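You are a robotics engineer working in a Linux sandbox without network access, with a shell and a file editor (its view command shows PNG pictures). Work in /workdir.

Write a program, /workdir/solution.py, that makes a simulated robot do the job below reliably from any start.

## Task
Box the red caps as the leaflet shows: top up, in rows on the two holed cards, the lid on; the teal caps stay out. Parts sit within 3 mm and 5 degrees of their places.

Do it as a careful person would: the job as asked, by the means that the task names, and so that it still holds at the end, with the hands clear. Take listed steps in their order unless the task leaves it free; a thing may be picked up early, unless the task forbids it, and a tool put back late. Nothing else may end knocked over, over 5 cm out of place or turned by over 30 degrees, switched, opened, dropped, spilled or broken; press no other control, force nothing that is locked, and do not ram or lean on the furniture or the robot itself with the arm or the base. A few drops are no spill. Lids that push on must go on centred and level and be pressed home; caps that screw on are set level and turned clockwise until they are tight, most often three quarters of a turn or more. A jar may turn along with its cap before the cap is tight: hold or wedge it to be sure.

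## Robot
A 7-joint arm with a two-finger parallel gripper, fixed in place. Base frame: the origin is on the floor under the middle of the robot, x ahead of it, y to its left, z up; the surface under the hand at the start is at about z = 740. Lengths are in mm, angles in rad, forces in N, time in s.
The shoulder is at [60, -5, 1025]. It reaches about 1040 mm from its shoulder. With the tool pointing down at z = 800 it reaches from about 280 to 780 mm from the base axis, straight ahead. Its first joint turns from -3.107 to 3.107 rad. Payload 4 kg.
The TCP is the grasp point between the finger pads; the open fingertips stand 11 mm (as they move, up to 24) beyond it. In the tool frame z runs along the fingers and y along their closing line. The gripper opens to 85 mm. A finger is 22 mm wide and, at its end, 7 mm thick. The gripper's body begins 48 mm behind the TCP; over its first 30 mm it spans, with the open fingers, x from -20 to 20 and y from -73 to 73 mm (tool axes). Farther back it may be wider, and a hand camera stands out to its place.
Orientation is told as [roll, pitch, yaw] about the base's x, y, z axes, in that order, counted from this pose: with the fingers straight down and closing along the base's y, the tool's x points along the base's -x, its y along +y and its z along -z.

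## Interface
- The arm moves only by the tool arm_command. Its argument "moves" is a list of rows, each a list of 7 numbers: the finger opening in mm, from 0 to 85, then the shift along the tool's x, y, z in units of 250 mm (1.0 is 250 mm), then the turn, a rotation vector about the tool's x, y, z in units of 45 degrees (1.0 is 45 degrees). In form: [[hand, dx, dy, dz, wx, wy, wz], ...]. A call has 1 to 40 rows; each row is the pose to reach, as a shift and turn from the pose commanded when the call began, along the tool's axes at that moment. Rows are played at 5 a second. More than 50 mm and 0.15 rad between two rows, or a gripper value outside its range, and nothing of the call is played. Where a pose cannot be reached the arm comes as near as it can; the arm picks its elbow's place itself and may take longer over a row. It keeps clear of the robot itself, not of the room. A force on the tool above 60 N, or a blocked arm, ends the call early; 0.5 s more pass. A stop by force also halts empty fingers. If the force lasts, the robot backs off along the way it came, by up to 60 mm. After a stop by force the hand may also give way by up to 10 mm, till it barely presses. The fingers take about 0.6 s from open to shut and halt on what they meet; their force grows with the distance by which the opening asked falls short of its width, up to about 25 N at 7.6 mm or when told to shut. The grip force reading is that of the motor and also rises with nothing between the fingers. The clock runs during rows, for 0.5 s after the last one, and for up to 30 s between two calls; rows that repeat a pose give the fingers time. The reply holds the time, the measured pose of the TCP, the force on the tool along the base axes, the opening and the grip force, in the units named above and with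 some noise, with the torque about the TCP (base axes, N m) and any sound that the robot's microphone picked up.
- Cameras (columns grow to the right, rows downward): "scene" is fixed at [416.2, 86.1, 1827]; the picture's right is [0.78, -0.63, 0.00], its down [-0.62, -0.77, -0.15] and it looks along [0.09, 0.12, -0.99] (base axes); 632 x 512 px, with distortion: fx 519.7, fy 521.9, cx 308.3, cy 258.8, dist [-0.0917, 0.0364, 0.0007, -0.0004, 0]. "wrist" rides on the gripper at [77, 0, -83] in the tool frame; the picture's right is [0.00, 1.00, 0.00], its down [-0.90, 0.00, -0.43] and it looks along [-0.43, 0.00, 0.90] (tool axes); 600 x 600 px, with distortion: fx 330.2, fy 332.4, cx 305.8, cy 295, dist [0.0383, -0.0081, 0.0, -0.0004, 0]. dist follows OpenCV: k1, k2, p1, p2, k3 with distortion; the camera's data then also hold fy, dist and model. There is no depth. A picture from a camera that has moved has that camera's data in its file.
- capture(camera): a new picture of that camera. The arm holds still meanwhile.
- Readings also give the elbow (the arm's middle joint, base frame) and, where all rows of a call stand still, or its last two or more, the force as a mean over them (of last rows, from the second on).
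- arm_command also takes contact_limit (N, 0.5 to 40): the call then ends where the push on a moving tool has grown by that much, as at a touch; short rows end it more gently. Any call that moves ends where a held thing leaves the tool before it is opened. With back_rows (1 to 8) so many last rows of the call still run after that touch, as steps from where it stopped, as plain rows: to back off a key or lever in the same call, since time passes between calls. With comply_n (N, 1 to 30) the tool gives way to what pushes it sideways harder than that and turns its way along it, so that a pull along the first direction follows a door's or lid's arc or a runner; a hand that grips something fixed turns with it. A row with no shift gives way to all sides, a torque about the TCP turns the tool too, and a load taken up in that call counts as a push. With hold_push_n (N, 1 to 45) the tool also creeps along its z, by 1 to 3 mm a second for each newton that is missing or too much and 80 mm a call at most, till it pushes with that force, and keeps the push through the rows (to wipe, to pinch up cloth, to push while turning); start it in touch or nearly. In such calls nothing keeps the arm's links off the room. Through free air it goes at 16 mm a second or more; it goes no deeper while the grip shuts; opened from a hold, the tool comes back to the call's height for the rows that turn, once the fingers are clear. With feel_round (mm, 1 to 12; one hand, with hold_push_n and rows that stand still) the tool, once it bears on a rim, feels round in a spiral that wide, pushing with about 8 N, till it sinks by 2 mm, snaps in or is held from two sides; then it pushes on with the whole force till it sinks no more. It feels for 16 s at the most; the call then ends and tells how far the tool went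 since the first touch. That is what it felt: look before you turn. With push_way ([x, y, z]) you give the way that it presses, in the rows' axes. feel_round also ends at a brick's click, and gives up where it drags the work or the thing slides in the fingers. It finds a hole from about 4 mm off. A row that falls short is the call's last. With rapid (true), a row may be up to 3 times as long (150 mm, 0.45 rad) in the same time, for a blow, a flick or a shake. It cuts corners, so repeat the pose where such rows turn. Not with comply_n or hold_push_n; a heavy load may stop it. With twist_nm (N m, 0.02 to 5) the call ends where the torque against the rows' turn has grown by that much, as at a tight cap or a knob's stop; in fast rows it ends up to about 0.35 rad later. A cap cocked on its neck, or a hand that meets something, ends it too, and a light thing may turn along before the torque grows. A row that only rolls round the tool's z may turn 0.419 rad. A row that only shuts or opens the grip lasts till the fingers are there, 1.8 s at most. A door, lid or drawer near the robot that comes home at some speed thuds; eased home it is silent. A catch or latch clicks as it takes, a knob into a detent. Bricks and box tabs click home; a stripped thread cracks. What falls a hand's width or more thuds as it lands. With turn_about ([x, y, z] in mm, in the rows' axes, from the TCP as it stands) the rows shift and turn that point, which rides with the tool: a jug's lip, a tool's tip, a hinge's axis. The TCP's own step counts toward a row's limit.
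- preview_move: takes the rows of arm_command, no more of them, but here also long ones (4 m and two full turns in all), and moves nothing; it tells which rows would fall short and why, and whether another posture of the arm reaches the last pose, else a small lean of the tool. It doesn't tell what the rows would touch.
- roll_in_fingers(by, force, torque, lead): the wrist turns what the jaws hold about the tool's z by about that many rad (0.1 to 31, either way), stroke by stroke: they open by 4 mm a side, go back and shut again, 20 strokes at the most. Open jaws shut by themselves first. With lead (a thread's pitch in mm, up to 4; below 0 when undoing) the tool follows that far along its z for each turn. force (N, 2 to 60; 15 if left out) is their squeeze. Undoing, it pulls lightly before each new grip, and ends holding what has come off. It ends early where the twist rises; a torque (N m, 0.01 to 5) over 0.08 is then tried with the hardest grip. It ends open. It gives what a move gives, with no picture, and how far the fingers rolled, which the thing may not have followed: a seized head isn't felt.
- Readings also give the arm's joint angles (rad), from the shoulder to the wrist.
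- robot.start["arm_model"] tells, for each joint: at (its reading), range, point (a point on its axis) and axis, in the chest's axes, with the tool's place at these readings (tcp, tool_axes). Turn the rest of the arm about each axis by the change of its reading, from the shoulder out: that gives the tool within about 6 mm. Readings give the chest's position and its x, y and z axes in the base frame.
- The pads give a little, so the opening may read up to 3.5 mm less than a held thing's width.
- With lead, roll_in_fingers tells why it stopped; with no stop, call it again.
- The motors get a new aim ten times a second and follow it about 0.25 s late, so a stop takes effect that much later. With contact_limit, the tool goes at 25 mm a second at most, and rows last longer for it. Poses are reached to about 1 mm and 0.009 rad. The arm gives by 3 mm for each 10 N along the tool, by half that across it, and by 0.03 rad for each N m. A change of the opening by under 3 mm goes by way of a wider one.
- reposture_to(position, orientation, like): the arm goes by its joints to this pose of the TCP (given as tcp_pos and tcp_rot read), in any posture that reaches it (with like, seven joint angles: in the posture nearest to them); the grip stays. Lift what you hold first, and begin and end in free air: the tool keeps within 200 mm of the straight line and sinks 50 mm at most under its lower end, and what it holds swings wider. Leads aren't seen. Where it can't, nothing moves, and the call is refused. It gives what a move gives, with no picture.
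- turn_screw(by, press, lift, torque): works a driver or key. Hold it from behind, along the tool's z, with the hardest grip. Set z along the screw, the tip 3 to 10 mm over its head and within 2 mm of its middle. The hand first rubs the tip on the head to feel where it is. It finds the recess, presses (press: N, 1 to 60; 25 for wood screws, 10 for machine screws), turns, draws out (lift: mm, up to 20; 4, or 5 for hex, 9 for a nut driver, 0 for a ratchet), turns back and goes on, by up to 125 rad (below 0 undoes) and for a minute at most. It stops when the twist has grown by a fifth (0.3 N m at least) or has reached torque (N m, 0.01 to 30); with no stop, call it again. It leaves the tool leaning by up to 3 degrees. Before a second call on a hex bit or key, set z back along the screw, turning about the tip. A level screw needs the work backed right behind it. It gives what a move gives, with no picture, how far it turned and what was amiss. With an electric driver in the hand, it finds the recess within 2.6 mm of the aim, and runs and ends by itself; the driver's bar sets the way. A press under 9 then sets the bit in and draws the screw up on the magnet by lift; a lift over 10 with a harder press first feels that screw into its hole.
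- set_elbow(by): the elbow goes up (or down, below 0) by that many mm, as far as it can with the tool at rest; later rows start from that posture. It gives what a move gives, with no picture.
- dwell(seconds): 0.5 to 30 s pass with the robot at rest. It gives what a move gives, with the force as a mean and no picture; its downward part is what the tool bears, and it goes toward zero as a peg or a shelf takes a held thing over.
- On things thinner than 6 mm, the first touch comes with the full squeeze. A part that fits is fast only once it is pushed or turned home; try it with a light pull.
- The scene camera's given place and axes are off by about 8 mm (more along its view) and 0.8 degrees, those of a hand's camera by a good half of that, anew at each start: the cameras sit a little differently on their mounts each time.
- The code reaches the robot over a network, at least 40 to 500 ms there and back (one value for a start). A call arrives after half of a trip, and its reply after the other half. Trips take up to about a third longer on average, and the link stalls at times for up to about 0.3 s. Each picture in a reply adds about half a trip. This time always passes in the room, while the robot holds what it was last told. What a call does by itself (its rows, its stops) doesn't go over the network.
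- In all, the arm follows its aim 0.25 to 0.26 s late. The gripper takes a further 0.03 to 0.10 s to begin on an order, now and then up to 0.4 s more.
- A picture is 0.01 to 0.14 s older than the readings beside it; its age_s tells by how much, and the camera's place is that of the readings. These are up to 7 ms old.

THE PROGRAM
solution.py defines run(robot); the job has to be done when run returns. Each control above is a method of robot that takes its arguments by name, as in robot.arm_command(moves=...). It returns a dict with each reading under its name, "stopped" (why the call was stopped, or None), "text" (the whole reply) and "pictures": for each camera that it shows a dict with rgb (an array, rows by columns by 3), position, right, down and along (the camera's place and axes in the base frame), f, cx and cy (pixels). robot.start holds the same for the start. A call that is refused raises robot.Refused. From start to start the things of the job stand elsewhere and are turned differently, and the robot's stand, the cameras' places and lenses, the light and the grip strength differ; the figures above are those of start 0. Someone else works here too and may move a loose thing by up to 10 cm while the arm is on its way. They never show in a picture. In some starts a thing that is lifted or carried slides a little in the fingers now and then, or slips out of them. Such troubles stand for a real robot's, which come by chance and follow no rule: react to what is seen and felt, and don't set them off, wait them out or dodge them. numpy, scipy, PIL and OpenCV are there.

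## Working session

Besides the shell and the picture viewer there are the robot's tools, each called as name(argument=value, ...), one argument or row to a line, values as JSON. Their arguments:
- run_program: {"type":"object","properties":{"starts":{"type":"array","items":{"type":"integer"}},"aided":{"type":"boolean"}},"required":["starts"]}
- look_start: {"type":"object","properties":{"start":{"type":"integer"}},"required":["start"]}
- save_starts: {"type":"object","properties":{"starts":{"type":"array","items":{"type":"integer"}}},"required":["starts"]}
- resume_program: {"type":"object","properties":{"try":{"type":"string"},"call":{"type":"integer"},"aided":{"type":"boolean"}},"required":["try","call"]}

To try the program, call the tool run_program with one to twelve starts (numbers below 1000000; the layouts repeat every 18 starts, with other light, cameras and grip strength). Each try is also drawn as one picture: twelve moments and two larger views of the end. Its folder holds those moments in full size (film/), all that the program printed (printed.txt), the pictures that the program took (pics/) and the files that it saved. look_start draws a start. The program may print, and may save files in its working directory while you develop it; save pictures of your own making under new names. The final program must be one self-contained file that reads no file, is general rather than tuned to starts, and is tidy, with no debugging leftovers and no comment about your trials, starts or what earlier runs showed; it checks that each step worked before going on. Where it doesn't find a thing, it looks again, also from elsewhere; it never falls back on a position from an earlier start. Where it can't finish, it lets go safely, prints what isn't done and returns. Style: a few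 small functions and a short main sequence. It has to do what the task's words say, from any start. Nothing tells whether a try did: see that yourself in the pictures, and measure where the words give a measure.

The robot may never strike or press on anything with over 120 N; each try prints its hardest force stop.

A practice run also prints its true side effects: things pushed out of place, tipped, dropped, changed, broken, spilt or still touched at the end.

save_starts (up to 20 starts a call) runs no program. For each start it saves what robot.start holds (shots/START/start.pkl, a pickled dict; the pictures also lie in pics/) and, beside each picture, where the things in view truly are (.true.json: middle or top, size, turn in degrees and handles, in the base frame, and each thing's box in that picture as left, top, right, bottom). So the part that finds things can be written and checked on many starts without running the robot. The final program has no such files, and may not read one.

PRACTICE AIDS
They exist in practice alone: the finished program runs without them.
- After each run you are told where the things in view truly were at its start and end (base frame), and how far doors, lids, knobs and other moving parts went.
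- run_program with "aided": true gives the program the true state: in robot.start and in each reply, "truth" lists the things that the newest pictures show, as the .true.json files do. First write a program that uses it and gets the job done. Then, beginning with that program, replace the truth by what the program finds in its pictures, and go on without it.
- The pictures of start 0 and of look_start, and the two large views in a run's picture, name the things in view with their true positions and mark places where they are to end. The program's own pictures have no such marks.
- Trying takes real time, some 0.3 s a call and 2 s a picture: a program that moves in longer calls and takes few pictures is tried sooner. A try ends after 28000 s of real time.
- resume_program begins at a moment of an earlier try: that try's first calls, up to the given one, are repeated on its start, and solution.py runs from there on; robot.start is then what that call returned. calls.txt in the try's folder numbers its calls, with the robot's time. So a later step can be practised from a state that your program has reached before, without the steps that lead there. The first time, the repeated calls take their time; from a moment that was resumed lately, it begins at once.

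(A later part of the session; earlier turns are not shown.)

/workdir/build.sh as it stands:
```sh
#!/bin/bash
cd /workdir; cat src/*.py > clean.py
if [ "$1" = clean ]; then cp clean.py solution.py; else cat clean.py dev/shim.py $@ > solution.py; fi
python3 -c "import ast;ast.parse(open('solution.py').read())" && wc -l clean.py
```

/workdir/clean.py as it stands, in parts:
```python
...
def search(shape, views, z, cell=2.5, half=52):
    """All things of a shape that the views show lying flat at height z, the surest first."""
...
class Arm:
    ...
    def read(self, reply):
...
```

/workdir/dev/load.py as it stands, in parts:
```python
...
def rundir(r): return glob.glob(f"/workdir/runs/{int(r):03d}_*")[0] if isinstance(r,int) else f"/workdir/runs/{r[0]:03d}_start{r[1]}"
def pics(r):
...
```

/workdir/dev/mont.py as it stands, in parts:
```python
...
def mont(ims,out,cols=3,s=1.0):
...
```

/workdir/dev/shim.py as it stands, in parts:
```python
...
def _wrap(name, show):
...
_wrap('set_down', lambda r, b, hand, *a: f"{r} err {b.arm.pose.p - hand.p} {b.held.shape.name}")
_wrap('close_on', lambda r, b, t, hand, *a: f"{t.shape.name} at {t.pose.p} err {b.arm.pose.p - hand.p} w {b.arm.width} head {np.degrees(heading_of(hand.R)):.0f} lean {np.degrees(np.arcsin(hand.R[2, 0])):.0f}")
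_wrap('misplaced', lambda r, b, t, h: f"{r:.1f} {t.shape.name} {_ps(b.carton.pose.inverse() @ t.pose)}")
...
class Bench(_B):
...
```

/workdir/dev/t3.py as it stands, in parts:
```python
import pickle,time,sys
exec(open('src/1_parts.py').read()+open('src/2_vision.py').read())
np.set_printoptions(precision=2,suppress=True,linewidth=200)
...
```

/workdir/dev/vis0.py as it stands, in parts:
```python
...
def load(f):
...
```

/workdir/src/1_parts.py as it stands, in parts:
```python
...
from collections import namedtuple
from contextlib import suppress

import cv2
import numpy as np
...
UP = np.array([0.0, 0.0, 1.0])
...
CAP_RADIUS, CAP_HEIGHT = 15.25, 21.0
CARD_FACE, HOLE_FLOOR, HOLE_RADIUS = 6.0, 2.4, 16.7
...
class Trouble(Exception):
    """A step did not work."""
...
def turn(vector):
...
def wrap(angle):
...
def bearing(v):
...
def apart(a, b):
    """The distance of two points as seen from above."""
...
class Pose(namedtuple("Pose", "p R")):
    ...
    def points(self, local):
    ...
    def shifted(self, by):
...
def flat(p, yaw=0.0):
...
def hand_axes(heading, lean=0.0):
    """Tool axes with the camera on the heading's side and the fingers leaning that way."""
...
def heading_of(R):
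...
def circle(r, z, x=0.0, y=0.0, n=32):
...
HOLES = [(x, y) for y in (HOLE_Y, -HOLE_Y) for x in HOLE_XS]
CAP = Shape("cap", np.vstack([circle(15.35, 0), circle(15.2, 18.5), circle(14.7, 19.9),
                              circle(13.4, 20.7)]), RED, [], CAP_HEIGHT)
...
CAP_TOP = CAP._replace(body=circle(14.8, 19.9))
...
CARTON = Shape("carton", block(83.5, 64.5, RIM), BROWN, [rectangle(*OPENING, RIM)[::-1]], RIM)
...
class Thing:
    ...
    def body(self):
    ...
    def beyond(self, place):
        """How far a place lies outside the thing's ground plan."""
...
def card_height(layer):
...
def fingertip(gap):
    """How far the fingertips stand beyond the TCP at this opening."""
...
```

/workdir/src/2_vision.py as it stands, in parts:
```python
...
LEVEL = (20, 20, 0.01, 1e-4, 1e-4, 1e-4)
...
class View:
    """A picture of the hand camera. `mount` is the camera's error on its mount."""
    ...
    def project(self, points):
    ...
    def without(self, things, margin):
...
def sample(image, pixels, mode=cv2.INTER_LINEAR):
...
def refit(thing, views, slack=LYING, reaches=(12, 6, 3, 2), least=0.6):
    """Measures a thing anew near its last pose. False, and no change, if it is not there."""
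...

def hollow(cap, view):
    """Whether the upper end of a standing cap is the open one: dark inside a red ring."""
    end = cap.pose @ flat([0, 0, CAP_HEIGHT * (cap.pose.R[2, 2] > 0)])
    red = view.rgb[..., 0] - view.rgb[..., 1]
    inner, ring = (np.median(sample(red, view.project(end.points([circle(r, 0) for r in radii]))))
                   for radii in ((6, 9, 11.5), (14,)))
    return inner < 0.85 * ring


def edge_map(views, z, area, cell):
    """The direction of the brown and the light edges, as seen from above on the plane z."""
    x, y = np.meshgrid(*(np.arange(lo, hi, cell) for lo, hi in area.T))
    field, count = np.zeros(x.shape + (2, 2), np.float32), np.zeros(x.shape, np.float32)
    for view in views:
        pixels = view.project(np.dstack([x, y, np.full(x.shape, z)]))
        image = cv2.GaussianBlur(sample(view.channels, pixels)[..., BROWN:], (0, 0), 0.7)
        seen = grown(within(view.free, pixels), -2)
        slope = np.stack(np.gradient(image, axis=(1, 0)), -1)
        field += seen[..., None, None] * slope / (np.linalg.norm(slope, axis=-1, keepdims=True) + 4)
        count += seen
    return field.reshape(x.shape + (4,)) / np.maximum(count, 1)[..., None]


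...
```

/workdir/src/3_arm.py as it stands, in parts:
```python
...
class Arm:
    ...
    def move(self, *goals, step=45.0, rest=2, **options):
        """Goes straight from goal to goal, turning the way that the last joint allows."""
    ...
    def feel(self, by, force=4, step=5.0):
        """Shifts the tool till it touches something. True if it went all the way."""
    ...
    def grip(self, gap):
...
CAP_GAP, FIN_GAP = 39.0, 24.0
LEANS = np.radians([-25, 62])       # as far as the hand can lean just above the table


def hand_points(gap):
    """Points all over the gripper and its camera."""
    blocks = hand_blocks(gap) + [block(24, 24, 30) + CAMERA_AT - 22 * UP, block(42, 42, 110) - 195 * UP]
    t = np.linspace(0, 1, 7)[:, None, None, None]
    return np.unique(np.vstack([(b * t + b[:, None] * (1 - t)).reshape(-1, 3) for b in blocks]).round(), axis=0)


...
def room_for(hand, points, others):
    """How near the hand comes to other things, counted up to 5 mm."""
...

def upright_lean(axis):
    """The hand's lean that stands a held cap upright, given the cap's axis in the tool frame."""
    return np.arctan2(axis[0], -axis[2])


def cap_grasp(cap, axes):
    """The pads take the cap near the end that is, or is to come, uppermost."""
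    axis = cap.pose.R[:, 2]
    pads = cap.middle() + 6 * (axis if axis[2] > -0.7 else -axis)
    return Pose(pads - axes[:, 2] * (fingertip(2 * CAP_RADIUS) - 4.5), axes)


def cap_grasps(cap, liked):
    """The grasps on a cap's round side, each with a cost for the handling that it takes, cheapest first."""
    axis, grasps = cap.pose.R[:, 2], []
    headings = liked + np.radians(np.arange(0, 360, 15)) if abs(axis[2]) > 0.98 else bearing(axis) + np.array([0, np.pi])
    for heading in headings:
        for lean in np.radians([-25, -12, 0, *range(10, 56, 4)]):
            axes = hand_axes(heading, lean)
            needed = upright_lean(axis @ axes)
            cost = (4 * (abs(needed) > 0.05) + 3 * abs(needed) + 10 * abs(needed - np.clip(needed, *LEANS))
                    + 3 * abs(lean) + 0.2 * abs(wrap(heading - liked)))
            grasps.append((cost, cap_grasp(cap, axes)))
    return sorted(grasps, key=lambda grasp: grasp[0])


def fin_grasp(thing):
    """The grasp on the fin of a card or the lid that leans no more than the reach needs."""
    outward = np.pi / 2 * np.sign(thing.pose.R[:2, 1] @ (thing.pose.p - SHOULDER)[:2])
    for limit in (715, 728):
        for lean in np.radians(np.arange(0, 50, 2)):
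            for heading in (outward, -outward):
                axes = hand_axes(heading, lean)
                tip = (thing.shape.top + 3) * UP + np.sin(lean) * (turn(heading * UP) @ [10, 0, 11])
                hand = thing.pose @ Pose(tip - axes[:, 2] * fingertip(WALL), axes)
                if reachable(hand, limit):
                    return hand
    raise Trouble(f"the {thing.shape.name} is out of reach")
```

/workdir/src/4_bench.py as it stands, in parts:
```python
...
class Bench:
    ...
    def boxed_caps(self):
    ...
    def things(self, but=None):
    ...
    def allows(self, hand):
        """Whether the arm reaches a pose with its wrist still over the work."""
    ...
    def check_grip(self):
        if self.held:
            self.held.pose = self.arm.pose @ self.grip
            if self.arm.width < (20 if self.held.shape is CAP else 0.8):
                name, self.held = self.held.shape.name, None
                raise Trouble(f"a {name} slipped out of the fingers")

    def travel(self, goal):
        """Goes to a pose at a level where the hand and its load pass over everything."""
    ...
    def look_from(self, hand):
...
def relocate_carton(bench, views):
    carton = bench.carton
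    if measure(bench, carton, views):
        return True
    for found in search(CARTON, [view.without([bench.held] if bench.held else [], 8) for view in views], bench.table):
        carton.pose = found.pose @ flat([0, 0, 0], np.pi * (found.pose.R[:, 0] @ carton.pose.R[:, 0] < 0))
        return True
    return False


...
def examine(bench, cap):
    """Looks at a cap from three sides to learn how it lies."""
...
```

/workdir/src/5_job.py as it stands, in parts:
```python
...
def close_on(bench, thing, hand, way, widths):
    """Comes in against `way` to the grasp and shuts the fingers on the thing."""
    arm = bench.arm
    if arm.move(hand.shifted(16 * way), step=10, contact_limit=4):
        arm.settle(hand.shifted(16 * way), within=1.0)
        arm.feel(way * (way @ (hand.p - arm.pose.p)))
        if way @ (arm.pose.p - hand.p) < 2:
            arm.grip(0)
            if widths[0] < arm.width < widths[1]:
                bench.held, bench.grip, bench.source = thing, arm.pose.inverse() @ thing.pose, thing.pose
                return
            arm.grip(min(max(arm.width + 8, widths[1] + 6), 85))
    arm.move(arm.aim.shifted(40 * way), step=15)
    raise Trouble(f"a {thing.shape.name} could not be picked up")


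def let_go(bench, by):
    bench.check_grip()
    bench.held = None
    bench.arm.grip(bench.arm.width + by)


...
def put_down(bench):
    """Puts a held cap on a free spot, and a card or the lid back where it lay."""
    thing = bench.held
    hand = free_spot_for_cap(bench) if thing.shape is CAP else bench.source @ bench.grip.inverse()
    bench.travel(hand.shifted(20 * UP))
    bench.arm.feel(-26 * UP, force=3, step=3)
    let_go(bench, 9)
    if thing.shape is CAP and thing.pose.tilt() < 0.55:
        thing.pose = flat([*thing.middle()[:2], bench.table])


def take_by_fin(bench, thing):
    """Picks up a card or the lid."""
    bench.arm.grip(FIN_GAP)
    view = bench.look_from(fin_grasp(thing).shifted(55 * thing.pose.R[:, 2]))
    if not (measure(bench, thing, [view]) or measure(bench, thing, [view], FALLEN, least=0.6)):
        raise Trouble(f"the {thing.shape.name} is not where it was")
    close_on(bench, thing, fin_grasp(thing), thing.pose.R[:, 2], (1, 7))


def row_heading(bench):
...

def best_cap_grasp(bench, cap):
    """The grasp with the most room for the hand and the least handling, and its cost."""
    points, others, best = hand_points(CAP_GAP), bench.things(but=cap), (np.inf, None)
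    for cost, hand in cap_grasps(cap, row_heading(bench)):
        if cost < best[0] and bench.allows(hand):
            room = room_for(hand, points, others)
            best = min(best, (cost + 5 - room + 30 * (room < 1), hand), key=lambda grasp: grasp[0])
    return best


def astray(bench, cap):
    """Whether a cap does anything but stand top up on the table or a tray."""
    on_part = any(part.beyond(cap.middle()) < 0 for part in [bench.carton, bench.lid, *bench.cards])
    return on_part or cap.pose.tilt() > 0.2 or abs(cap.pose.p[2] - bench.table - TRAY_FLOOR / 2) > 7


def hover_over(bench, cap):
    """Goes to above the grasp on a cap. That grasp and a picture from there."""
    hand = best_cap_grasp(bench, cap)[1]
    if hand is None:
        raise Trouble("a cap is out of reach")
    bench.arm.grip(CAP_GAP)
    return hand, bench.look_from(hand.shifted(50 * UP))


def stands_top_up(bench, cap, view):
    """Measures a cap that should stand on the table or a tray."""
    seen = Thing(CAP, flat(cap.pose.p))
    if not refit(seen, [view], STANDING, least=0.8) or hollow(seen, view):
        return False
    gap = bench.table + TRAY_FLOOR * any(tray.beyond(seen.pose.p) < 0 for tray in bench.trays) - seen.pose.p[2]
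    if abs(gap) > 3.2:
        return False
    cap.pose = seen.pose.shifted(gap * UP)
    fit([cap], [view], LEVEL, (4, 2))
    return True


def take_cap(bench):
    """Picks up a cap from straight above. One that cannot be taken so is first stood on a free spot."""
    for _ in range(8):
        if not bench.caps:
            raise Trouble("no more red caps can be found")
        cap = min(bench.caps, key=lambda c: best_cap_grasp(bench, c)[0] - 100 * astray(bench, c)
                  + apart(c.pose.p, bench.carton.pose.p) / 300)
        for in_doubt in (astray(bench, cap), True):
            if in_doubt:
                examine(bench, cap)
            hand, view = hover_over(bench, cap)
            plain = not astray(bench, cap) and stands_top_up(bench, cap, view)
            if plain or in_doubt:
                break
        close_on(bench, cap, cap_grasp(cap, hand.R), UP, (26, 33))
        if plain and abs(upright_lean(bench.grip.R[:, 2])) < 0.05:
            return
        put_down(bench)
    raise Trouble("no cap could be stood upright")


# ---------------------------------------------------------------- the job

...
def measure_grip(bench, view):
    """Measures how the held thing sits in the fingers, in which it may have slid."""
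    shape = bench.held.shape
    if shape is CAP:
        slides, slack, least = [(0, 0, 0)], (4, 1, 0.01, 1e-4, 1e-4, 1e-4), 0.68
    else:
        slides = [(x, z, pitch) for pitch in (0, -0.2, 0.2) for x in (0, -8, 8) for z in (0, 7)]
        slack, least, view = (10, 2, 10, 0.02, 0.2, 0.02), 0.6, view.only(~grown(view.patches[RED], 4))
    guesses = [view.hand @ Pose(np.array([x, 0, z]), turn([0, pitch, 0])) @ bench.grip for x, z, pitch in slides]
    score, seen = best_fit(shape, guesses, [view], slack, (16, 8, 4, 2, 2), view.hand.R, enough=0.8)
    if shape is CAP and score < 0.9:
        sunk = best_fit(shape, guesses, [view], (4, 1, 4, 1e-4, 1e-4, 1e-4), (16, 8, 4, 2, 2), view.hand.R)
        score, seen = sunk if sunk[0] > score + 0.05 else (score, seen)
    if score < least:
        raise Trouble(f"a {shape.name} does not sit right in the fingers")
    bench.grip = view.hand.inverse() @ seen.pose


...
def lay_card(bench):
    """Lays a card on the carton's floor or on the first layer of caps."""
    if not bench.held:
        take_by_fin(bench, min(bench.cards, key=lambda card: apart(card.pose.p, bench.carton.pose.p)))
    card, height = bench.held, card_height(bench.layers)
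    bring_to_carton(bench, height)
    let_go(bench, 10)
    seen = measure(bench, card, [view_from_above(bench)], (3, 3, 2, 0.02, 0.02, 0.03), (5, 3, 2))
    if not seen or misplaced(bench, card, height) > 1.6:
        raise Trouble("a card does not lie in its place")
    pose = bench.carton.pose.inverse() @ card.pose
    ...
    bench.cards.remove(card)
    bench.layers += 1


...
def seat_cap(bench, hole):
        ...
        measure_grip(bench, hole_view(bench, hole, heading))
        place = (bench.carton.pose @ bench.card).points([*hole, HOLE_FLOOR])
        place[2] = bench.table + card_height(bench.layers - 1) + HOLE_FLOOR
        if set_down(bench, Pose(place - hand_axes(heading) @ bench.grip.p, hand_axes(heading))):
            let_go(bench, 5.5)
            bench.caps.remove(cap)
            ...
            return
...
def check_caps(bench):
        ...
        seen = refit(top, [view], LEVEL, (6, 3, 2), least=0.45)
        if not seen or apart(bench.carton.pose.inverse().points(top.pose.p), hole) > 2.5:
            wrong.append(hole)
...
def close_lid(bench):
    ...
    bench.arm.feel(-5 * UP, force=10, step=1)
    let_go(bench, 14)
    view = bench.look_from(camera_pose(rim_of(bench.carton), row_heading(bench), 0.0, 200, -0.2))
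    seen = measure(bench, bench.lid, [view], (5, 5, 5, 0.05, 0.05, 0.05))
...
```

```bash
cd /workdir && cat > dev/push.py <<'EOF'
import re,glob,numpy as np
np.set_printoptions(precision=2,suppress=True,linewidth=200)
rows=[]
for f in sorted(glob.glob('runs/009_*/dbg.txt')+glob.glob('runs/010_*/dbg.txt')):
    last=None;cur=None;st=None;z=None
    for l in open(f):
        m=re.search(r'refit carton True ag \S+ \[(.*?)\] r\[(.*?)\]',l)
        if m: last,cur=cur,np.r_[np.array(m.group(1).split(),float)[:2],float(m.group(2).split()[2])]
        m=re.search(r'measure_grip cap ag \S+ \[(.*?)\]',l)
        if m: g=np.array(m.group(1).split(),float)
        m=re.search(r'STOP.*\[([\d., -]+)\] F \[(.*?)\]',l)
        if m: z=np.array(m.group(1).split(','),float)
        m=re.search(r'set_down True err \[(.*?)\] cap',l)
        if m: st=np.array(m.group(1).split(),float)
        if 'raised' in l: st=None
        m=re.search(r'TOPS (\d)',l)
        if m and st is not None:
            yaw=np.radians(cur[2]); ey=np.array([-np.sin(yaw),np.cos(yaw)]); ex=np.array([np.cos(yaw),np.sin(yaw)])
            n=l.count(';'); side=1 if n<=4 else -1
            rows.append((int(m.group(1)),side,n,side*(cur-last)[:2]@ey,(cur-last)[:2]@ex,z[2],side*(z[:2]-last[:2])@ey,g[2],side*st[:2]@ey)); st=None
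a=np.array(rows)
for L in (1,2):
  for s in (1,-1):
    b=a[(a[:,0]==L)&(a[:,1]==s)]; print(L,s,len(b),'outward',np.percentile(b[:,3],[5,25,50,75,95]),'along sd',b[:,4].std().round(2),'z',np.percentile(b[:,5],[5,50,95]),'y',np.percentile(b[:,6],[5,50,95]))
b=a[(a[:,0]==1)&(abs(a[:,5]-781.5)<3)]
print(np.corrcoef(b[:,[3,5,6,7,8]].T)[0])
for lo,hi in ((779,781),(781,781.6),(781.6,782.2),(782.2,785)):
    c=b[(b[:,5]>=lo)&(b[:,5]<hi)]; print(lo,hi,len(c),c[:,3].mean().round(2),(c[:,3]>0.6).mean().round(2))
for lo,hi in ((23,25.3),(25.3,26),(26,26.7),(26.7,30)):
    c=b[(b[:,6]>=lo)&(b[:,6]<hi)]; print(lo,hi,len(c),c[:,3].mean().round(2),(c[:,3]>0.6).mean().round(2))
EOF
python3 dev/push.py
python3 - <<'EOF'
exec(open('/workdir/dev/load.py').read())
mont([pics((10,5))[112],pics((10,5))[96]],'v/a.png',2)
EOF
```

```text
1 1 74 outward [-0.2   0.    0.21  0.75  1.47] along sd 0.26 z [780.97 781.95 783.8 ] y [24.92 26.08 27.06]
1 -1 65 outward [-0.28 -0.02  0.1   0.61  1.6 ] along sd 0.47 z [780.8  781.9  783.06] y [24.84 25.86 27.12]
2 1 61 outward [-0.31 -0.07  0.03  0.17  0.4 ] along sd 0.19 z [804.1 805.4 806.4] y [25.05 26.08 26.95]
2 -1 61 outward [-0.22 -0.03  0.01  0.11  0.51] along sd 0.17 z [804.2 805.4 806.8] y [24.86 26.01 27.1 ]
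[ 1.   -0.05  0.23 -0.08  0.35]
779 781 12 0.58 0.5
781 781.6 29 0.37 0.24
781.6 782.2 42 0.4 0.26
782.2 785 54 0.35 0.26
23 25.3 21 0.1 0.0
25.3 26 50 0.34 0.26
26 26.7 44 0.53 0.41
26.7 30 22 0.49 0.32
```

View /workdir/v/a.png

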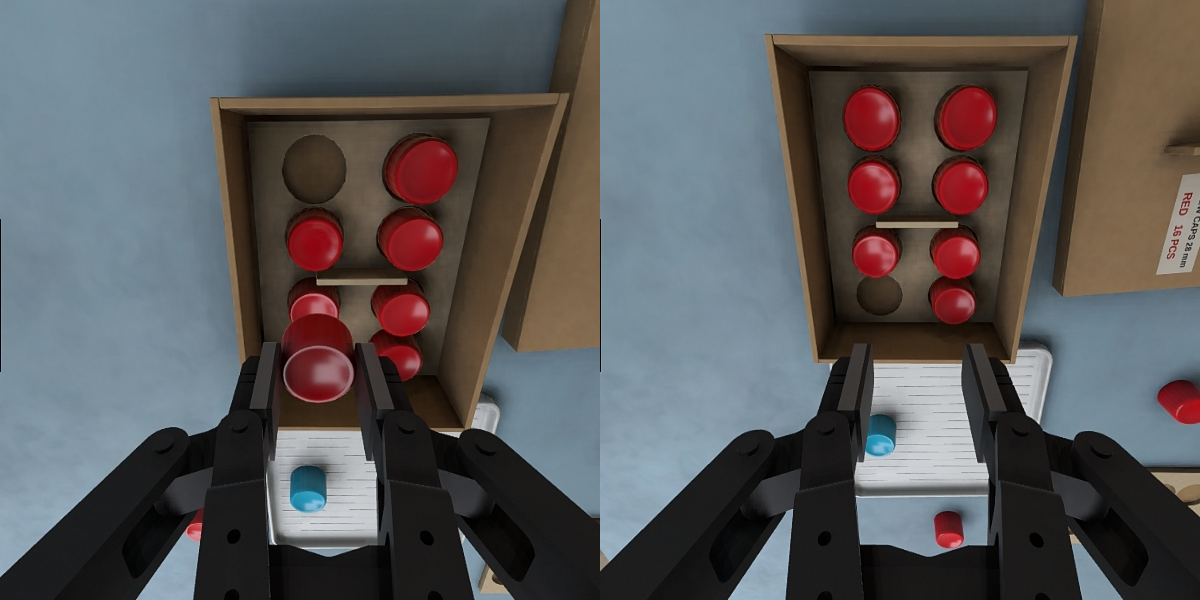

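```bash
cd /workdir && tail -qn1 runs/010_*/dbg.txt; ls -l --time-style=full-iso runs/010_*/dbg.txt | awk '{print $7,$9}'; python3 - <<'EOF'
exec(open('/workdir/dev/load.py').read())
ims=[]
import re
for s,n in ((2,212),(4,219),(8,142)):
    pn=[]
    for l in open(f'runs/010_start{s}/dbg.txt'):
        m=re.search(r'\[(\d+) .*  pic (\d+)',l)
        if m and int(m.group(1))<=n: pn.append(int(m.group(2)))
    ims+= [cv2.imread(pics((10,s))[i])[130:430,150:450] for i in pn[-3:]]
mont(ims,'v/a.png',3,1.3)
EOF
```

```text
[659 1163s] real 1529
[806 1484s] real 2008
[765 1606s] real 1784
[3412 6346s] real 5269
[1044 1968s] real 2186
[961 1767s] real 2042
[920 1636s] real 1967
[851 1838s] real 2065
[1070 2207s] real 2356
[1096 2112s] real 2266
[783 1640s] real 1931
[832 1472s] real 1691
21:57:54.376086771 runs/010_start0/dbg.txt
22:05:51.694472455 runs/010_start1/dbg.txt
22:01:25.138463698 runs/010_start10/dbg.txt
22:59:30.694578212 runs/010_start11/dbg.txt
22:08:27.434477572 runs/010_start15/dbg.txt
22:06:23.458473499 runs/010_start2/dbg.txt
22:05:11.470471134 runs/010_start3/dbg.txt
22:06:25.422473563 runs/010_start4/dbg.txt
22:11:14.562483063 runs/010_start5/dbg.txt
22:09:29.374479607 runs/010_start7/dbg.txt
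22:04:11.730469171 runs/010_start8/dbg.txt
21:59:53.250460679 runs/010_start9/dbg.txt
```

View /workdir/v/a.png

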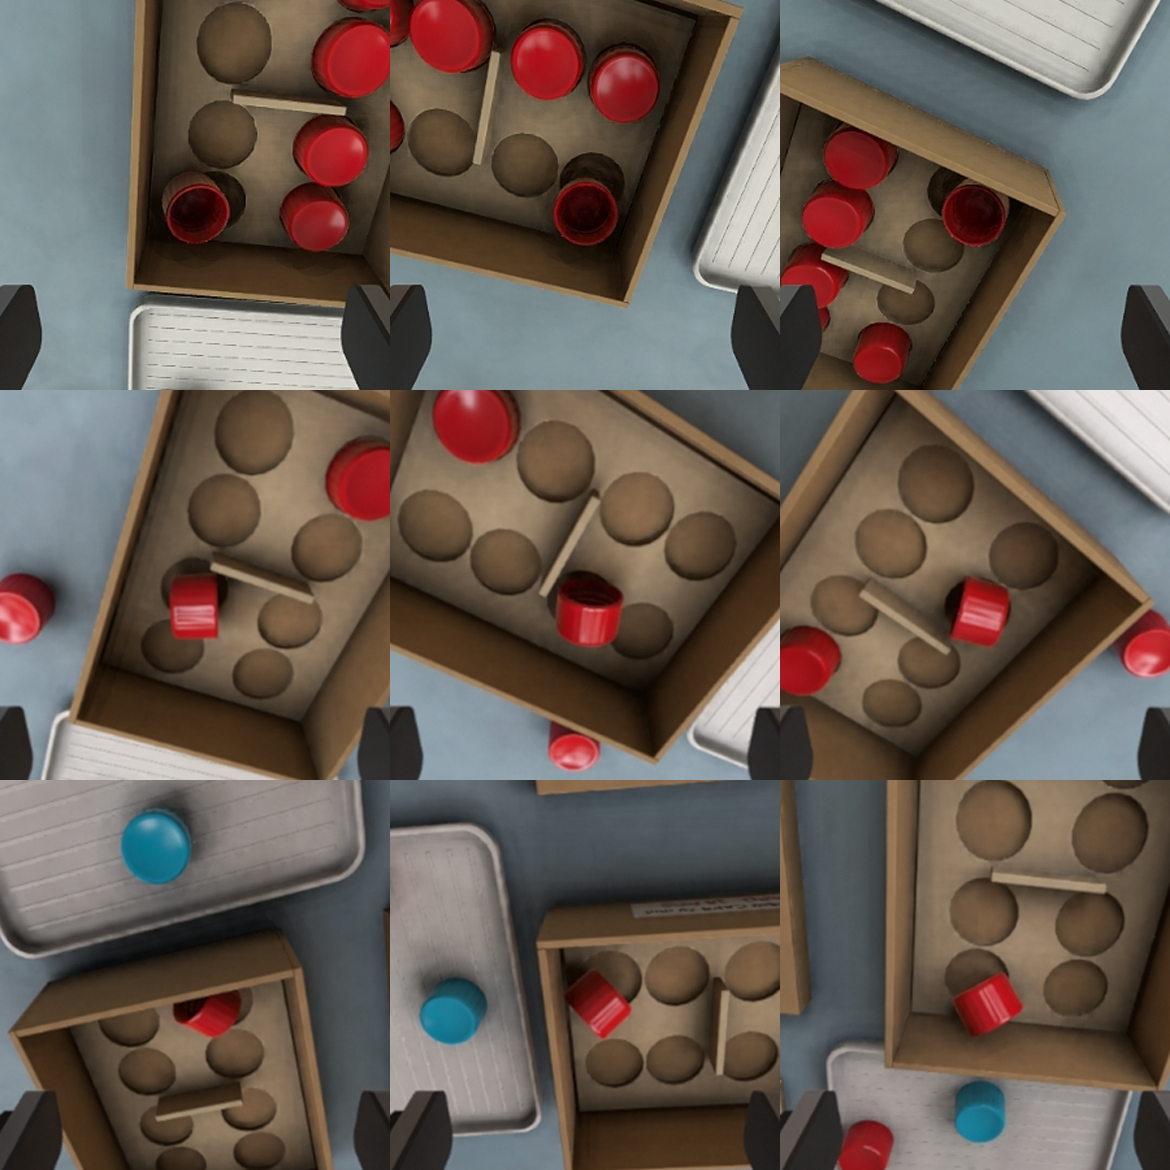

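```bash
cd /workdir && cp -r src old/src_010 && cat > dev/sub.py <<'EOF'
def sub(f, a, b):
    s=open(f).read(); assert s.count(a)==1,(f,a,s.count(a)); open(f,'w').write(s.replace(a,b))
def block(f, start, end, new):
    s=open(f).read(); i=s.index(start); j=s.index(end,i+1); open(f,'w').write(s[:i]+new+s[j:])
EOF
python3 - <<'EOF'
exec(open('dev/sub.py').read())
block('src/2_vision.py','def hollow(','def edge_map(','''def hollow(cap, view):
    """Whether the upper end of a standing cap is the open one, which is dark inside."""
    end = cap.pose @ flat([0, 0, CAP_HEIGHT * (cap.pose.R[2, 2] > 0)])
    red = sample(view.rgb, view.project(end.points([circle(r, 0) for r in (5, 8, 11, 14)])))[..., 0]
    return np.percentile(red[:3], 25) < 0.6 * np.percentile(red, 90)


''')
sub('src/1_parts.py','from contextlib import suppress\n','from contextlib import suppress\nfrom functools import lru_cache\n')
sub('src/3_arm.py','def hand_points(gap):','@lru_cache(maxsize=None)\ndef hand_points(gap):')
sub('src/3_arm.py','''LEANS = np.radians([-25, 62])       # as far as the hand can lean just above the table
''','''LEANS = np.radians([-25, 62])       # as far as the hand can lean just above the table
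CRAMPED = 100.0                     # the cost of a grasp that has no room
Grasp = namedtuple("Grasp", "cost hand gap")
''')
block('src/3_arm.py','def upright_lean(','def fin_grasp(','''def upright_lean(axis):
    """The hand's lean that stands a held cap upright, given the cap's axis in the tool frame."""
    return np.arctan2(axis[0], -axis[2]) if abs(axis[1]) < 0.3 else 0.0


def cap_grasp(cap, axes):
    """The pads take the round side near the end that is, or is to come, uppermost, and the ends at their tops."""
    axis = cap.pose.R[:, 2]
    offset = 4 * UP if abs(axis @ axes[:, 1]) > 0.3 else 6 * axis if axis[2] > -0.7 else -6 * axis
    return Pose(cap.middle() + offset - axes[:, 2] * (fingertip(2 * CAP_RADIUS) - 4.5), axes)


def cap_grasps(cap, liked):
    """The grasps on a cap, each with a cost for the handling that it takes, cheapest first."""
    axis, grasps = cap.pose.R[:, 2], []
    for heading in (liked if abs(axis[2]) > 0.95 else bearing(axis)) + np.radians(np.arange(0, 360, 15)):
        across = abs(axis @ hand_axes(heading)[:, 1])
        width = round(2 * CAP_RADIUS * np.sqrt(1.001 - across ** 2) + CAP_HEIGHT * across)
        for lean in np.radians([-25, -12, 0, *range(10, 56, 4)]):
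            axes = hand_axes(heading, lean)
            needed = upright_lean(axis @ axes)
            cost = 3 * abs(lean) + 0.2 * abs(wrap(heading - liked)) + 10 * min(across, 1 - across)
            cost += 4 * (abs(needed) > 0.05) + 3 * abs(needed) + 10 * abs(needed - np.clip(needed, *LEANS))
            cost += 45 * (across > 0.3)     # only the round side lets the hand stand the cap up
            hand = cap_grasp(cap, axes)
            grasps += [Grasp(cost, hand, width + 8.0), Grasp(cost + 3, hand, width + 4.5)]
    return sorted(grasps, key=lambda grasp: grasp.cost)


''')
block('src/5_job.py','def best_cap_grasp(','def astray(','''def best_cap_grasp(bench, cap):
    """The grasp with the most room for the hand and the least handling."""
    others, best = bench.things(but=cap), Grasp(np.inf, None, CAP_GAP)
    for cost, hand, gap in cap_grasps(cap, row_heading(bench)):
        if cost < best.cost and bench.allows(hand):
            room = room_for(hand, hand_points(gap), others)
            best = min(best, Grasp(cost + 5 - room + CRAMPED * (room < 1), hand, gap), key=lambda grasp: grasp.cost)
    return best


''')
block('src/5_job.py','def hover_over(','def stands_top_up(','''def hover_over(bench, cap):
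    """Goes to above the best grasp on a cap. That grasp and a picture from there."""
    grasp = best_cap_grasp(bench, cap)
    if grasp.hand is None:
        raise Trouble("a cap is out of reach")
    bench.arm.grip(grasp.gap)
    return grasp, bench.look_from(grasp.hand.shifted(50 * UP))


''')
block('src/5_job.py','def take_cap(','# ---------------------------------------------------------------- the job','''def draw_clear(bench, cap):
    """Draws a cap away from what hems it in, with the shut fingers resting on its top."""
    arm, middle = bench.arm, cap.middle()
    walls = [thing for thing in bench.things(but=cap) if thing.body()[:, 2].max() > middle[2] - 5]
    way = max(circle(14, 0), key=lambda way: min([99] + [abs(wall.beyond(middle + way)) for wall in walls]))
    top = np.r_[middle[:2], cap.body()[:, 2].max() + fingertip(0)]
    hands = [Pose(top, hand_axes(row_heading(bench) + k * np.pi / 2)) for k in (0, 1, -1)]
    hand = max(hands, key=lambda hand: (bench.allows(hand), room_for(hand, hand_points(0), walls)))
    arm.grip(0)
    bench.travel(hand.shifted(45 * UP))
    arm.feel(-53 * UP, force=2, step=4)
    arm.move(arm.aim.shifted(way), step=2, hold_push_n=3)
    arm.aim = arm.pose
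    arm.move(arm.aim.shifted(45 * UP), step=15)


def take_cap(bench):
    """Picks up a cap from straight above. One that cannot be taken so is first stood on a free spot."""
    for _ in range(10):
        if not bench.caps:
            raise Trouble("no more red caps can be found")
        first = [cap for cap in bench.caps if astray(bench, cap)] or bench.caps
        cap = min(first, key=lambda c: best_cap_grasp(bench, c).cost + apart(c.pose.p, bench.carton.pose.p) / 300)
        for in_doubt in (astray(bench, cap), True):
            if in_doubt:
                examine(bench, cap)
            grasp, view = hover_over(bench, cap)
            plain = not astray(bench, cap) and stands_top_up(bench, cap, view)
            if plain or in_doubt:
                break
        if grasp.cost > CRAMPED or not close_on(bench, cap, cap_grasp(cap, grasp.hand.R), UP, (17, 38)):
            if plain and grasp.cost < CRAMPED:
                raise Trouble("a cap could not be picked up")
            draw_clear(bench, cap)
        elif plain and abs(upright_lean(bench.grip.R[:, 2])) < 0.05:
            return
        else:
            put_down(bench)
    raise Trouble("no cap could be stood upright")


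''')
sub('src/5_job.py','''    """Comes in against `way` to the grasp and shuts the fingers on the thing."""
    arm = bench.arm
''','''    """Comes in against `way` to the grasp and shuts the fingers on the thing. False, and backs off, if that fails."""
    arm, gap = bench.arm, bench.arm.gap
''')
sub('src/5_job.py','''                return
            arm.grip(min(max(arm.width + 8, widths[1] + 6), 85))
    arm.move(arm.aim.shifted(40 * way), step=15)
    raise Trouble(f"a {thing.shape.name} could not be picked up")
''','''                return True
            arm.grip(gap)
    arm.move(arm.aim.shifted(40 * way), step=15)
    return False
''')
sub('src/5_job.py','''    close_on(bench, thing, fin_grasp(thing), thing.pose.R[:, 2], (1, 7))
''','''    if not close_on(bench, thing, fin_grasp(thing), thing.pose.R[:, 2], (1, 7)):
        raise Trouble(f"the {thing.shape.name} could not be picked up")
''')
sub('src/5_job.py','''def let_go(bench, by):
    bench.check_grip()
    bench.held = None
    bench.arm.grip(bench.arm.width + by)
''','''def let_go(bench, gap):
    bench.check_grip()
    bench.held = None
    bench.arm.grip(gap)
''')
sub('src/5_job.py','let_go(bench, 9)','let_go(bench, bench.arm.width + 9)')
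sub('src/5_job.py','let_go(bench, 10)','let_go(bench, 14)')
sub('src/5_job.py','let_go(bench, 5.5)','let_go(bench, 2 * CAP_RADIUS + 4)')
sub('src/5_job.py','''    let_go(bench, 14)
    view = bench.look_from''','''    let_go(bench, 18)
    view = bench.look_from''')
sub('src/4_bench.py','(20 if self.held.shape is CAP else 0.8)','(15 if self.held.shape is CAP else 0.8)')
sub('src/5_job.py','''        slides, slack, least = [(0, 0, 0)], (4, 1, 0.01, 1e-4, 1e-4, 1e-4), 0.68
''','''        slides = [(0, 0, 0)]
        slack, least, view = (4, 1, 0.01, 1e-4, 1e-4, 1e-4), 0.68, view.without(bench.boxed_caps(), 3)
''')
sub('src/5_job.py','''        place = (bench.carton.pose @ bench.card).points([*hole, HOLE_FLOOR])
''','''        on_card = bench.card.points([*hole, 0])
        place = bench.carton.pose.points(on_card + np.clip([*hole, 0] - on_card, -1.5, 1.5) / 3)
''')
sub('src/5_job.py','''        if not seen or apart(''','''        if not seen or hollow(top, view) or apart(''')
s=open('dev/shim.py').read()
s=s.replace('''_wrap('close_on', lambda r, b, t, hand, *a: f"{t.shape.name} at''','''_wrap('draw_clear', lambda r, b, c: f"from {c.middle()} to {b.arm.pose.p}")
_wrap('hover_over', lambda r, b, c: f"cost {r[0].cost:.1f} gap {r[0].gap}" if r[0].cost > 3 else '')
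_wrap('close_on', lambda r, b, t, hand, *a: f"{r} {t.shape.name} at''')
open('dev/shim.py','w').write(s)
EOF
./build.sh; cat > dev/t4.py <<'EOF'
exec(open('/workdir/dev/load.py').read())
import re
# hollow on seated caps in the check views
vals=[]
for r,ss in ((10,[0,1,2,3,5,7,9,10,15]),(9,[6,10,11,12,13,14,16,17])):
  for s in ss:
    c=pickle.load(open(rundir((r,s))+'/caps.pkl','rb'));P=pics((r,s))
    for l in open(f'runs/{r:03d}_start{s}/dbg.txt'):
        m=re.search(r'  pic (\d+)',l)
        if m: i=int(m.group(1))
        m=re.search(r'refit carton True ag \S+ \[(.*?)\] r\[(.*?)\]',l)
        if m: cp=flat(np.array(m.group(1).split(),float),np.radians(float(m.group(2).split()[2])))
        m=re.search(r'TOPS (\d)',l)
        if m and l.count(';')==8:
            v=View(dict(c[i]['pic'],rgb=cv2.imread(P[i])[...,::-1]),c[i]['p'],c[i]['gap'],c[-1]['mount'])
            out=[]
            for h in HOLES:
                cap=Thing(CAP_TOP,cp@flat([*h,card_height(int(m.group(1))-1)+HOLE_FLOOR])); refit(cap,[v],LEVEL,(6,3,2),least=.45)
                red = sample(v.rgb, v.project(cap.pose.points([circle(q, 21) for q in (5, 8, 11, 14)])))[..., 0]
                out.append(np.percentile(red[:3],25)/np.percentile(red,90))
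            vals.append(min(out))
print(np.sort(vals))
# grasps for the stuck caps
class A: pass
def bench_with(cp,yaw,filled,layers=1):
    b=Bench.__new__(Bench); b.table=740; b.middle=cp[1]; b.carton=Thing(CARTON,flat([*cp,740],np.radians(yaw))); b.lid=None; b.cards=[]; b.caps=[]; b.trays=[]; b.teal_caps=[]; b.layers=layers; b.card=flat([0,0,card_height(layers-1)]); b.filled=filled; return b
def cap(mid,tilt,axis):
    R=turn(np.radians(axis)*UP)@turn([0,np.radians(tilt),0]); return Thing(CAP,Pose(np.array(mid)-10.5*R[:,2],R))
for b,c in ((bench_with((556.2,179),-90,HOLES[:5]),cap([519.2,124.1,760.7],164,-169)),(bench_with((567.5,263.4),-93,HOLES[:1]),cap([542.3,240.3,760.4],87,20)),(bench_with((565.6,-108.6),-91,[]),cap([586.1,-47.1,762.8],70,123)),(bench_with((565.6,-108.6),-90,HOLES[:7]),cap([539.6,-164.1,757.2],180,0)),(bench_with((565.6,-108.6),-90,HOLES[:7]),cap([400,-164.1,750.5],0,0))):
    t=time.time(); g=best_cap_grasp(b,c); print(round(g.cost,1),g.gap,np.degrees(heading_of(g.hand.R)).round(),np.degrees(np.arcsin(g.hand.R[2,0])).round(),room_for(g.hand,hand_points(g.gap),b.things()).__round__(1),round(time.time()-t,2))
EOF
python3 dev/t4.py
```

```text
1253 clean.py
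[0.69 0.7  0.72 0.72 0.73 0.73 0.73 0.74 0.74 0.75 0.75 0.76 0.76 0.77 0.77 0.78 0.79 0.79 0.79 0.8  0.81 0.81 0.81 0.81 0.81 0.82 0.82 0.82 0.83 0.83]
136.1 41.0 -15.0 54.0 -1.7 0.72
46.8 31.0 110.0 0.0 3.3 0.14
50.6 45.0 -87.0 0.0 4.1 0.22
36.0 39.0 75.0 -12.0 1.5 0.41
0.0 39.0 -90.0 0.0 5.0 0.05
```

```bash
cd /workdir && sed -i 's/np.percentile(red\[:3\], 25) < 0.6 \*/np.percentile(red[:3], 25) < 0.57 */' src/2_vision.py && cat > dev/x_drop2.py <<'EOF'

# ---- practice only: let caps fall over the carton, to exercise the recovery
_SALT = 2
_D = {'picks': 0, 'armed': False}
_tc = take_cap
def take_cap(b):
    _tc(b)
    if 'rng' not in _D:
        _D['rng'] = np.random.default_rng([_SALT, int(abs(b.carton.pose.p[1]) * 7), int(b.carton.pose.p[0])])
        _D['from'] = int(_D['rng'].integers(1, 11)); L('FAULTS from', _D['from'])
    _D['picks'] += 1
    _D['armed'] = _D['picks'] >= _D['from'] and _D['rng'].random() < 0.55
def _hook(kw):
    b = _S['b']
    if _S['t'] > 1900: raise SystemExit
    if not (_D['armed'] and b.held and len(kw['moves']) > 6): return kw
    rows = kw['moves']
    over = [k for k, r in enumerate(rows) if b.carton.beyond(b.arm.aim.points(np.array(r[1:4]) * 250)) < -5]
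    if not over: return kw
    _D['armed'] = False
    k = max(int(_D['rng'].choice(over)), 2)
    rest = [list(r) for r in (rows[k:] + [rows[-1]] * 8)[:4]]
    new = rows[:k] + [[b.arm.width + 10] + r[1:] for r in rest] + [[0] + rest[-1][1:]] * 4
    L('DROP', b.held.shape.name, 'row', k, 'of', len(rows), 'at', b.arm.aim.points(np.array(rest[0][1:4]) * 250))
    return dict(kw, moves=new)
_S['hook'] = _hook
_run0 = _run
def _run(r):
    try: _run0(r)
    except SystemExit: print('practice cut off')
EOF
./build.sh dev/x_drop2.py
```

```text
1253 clean.py
```

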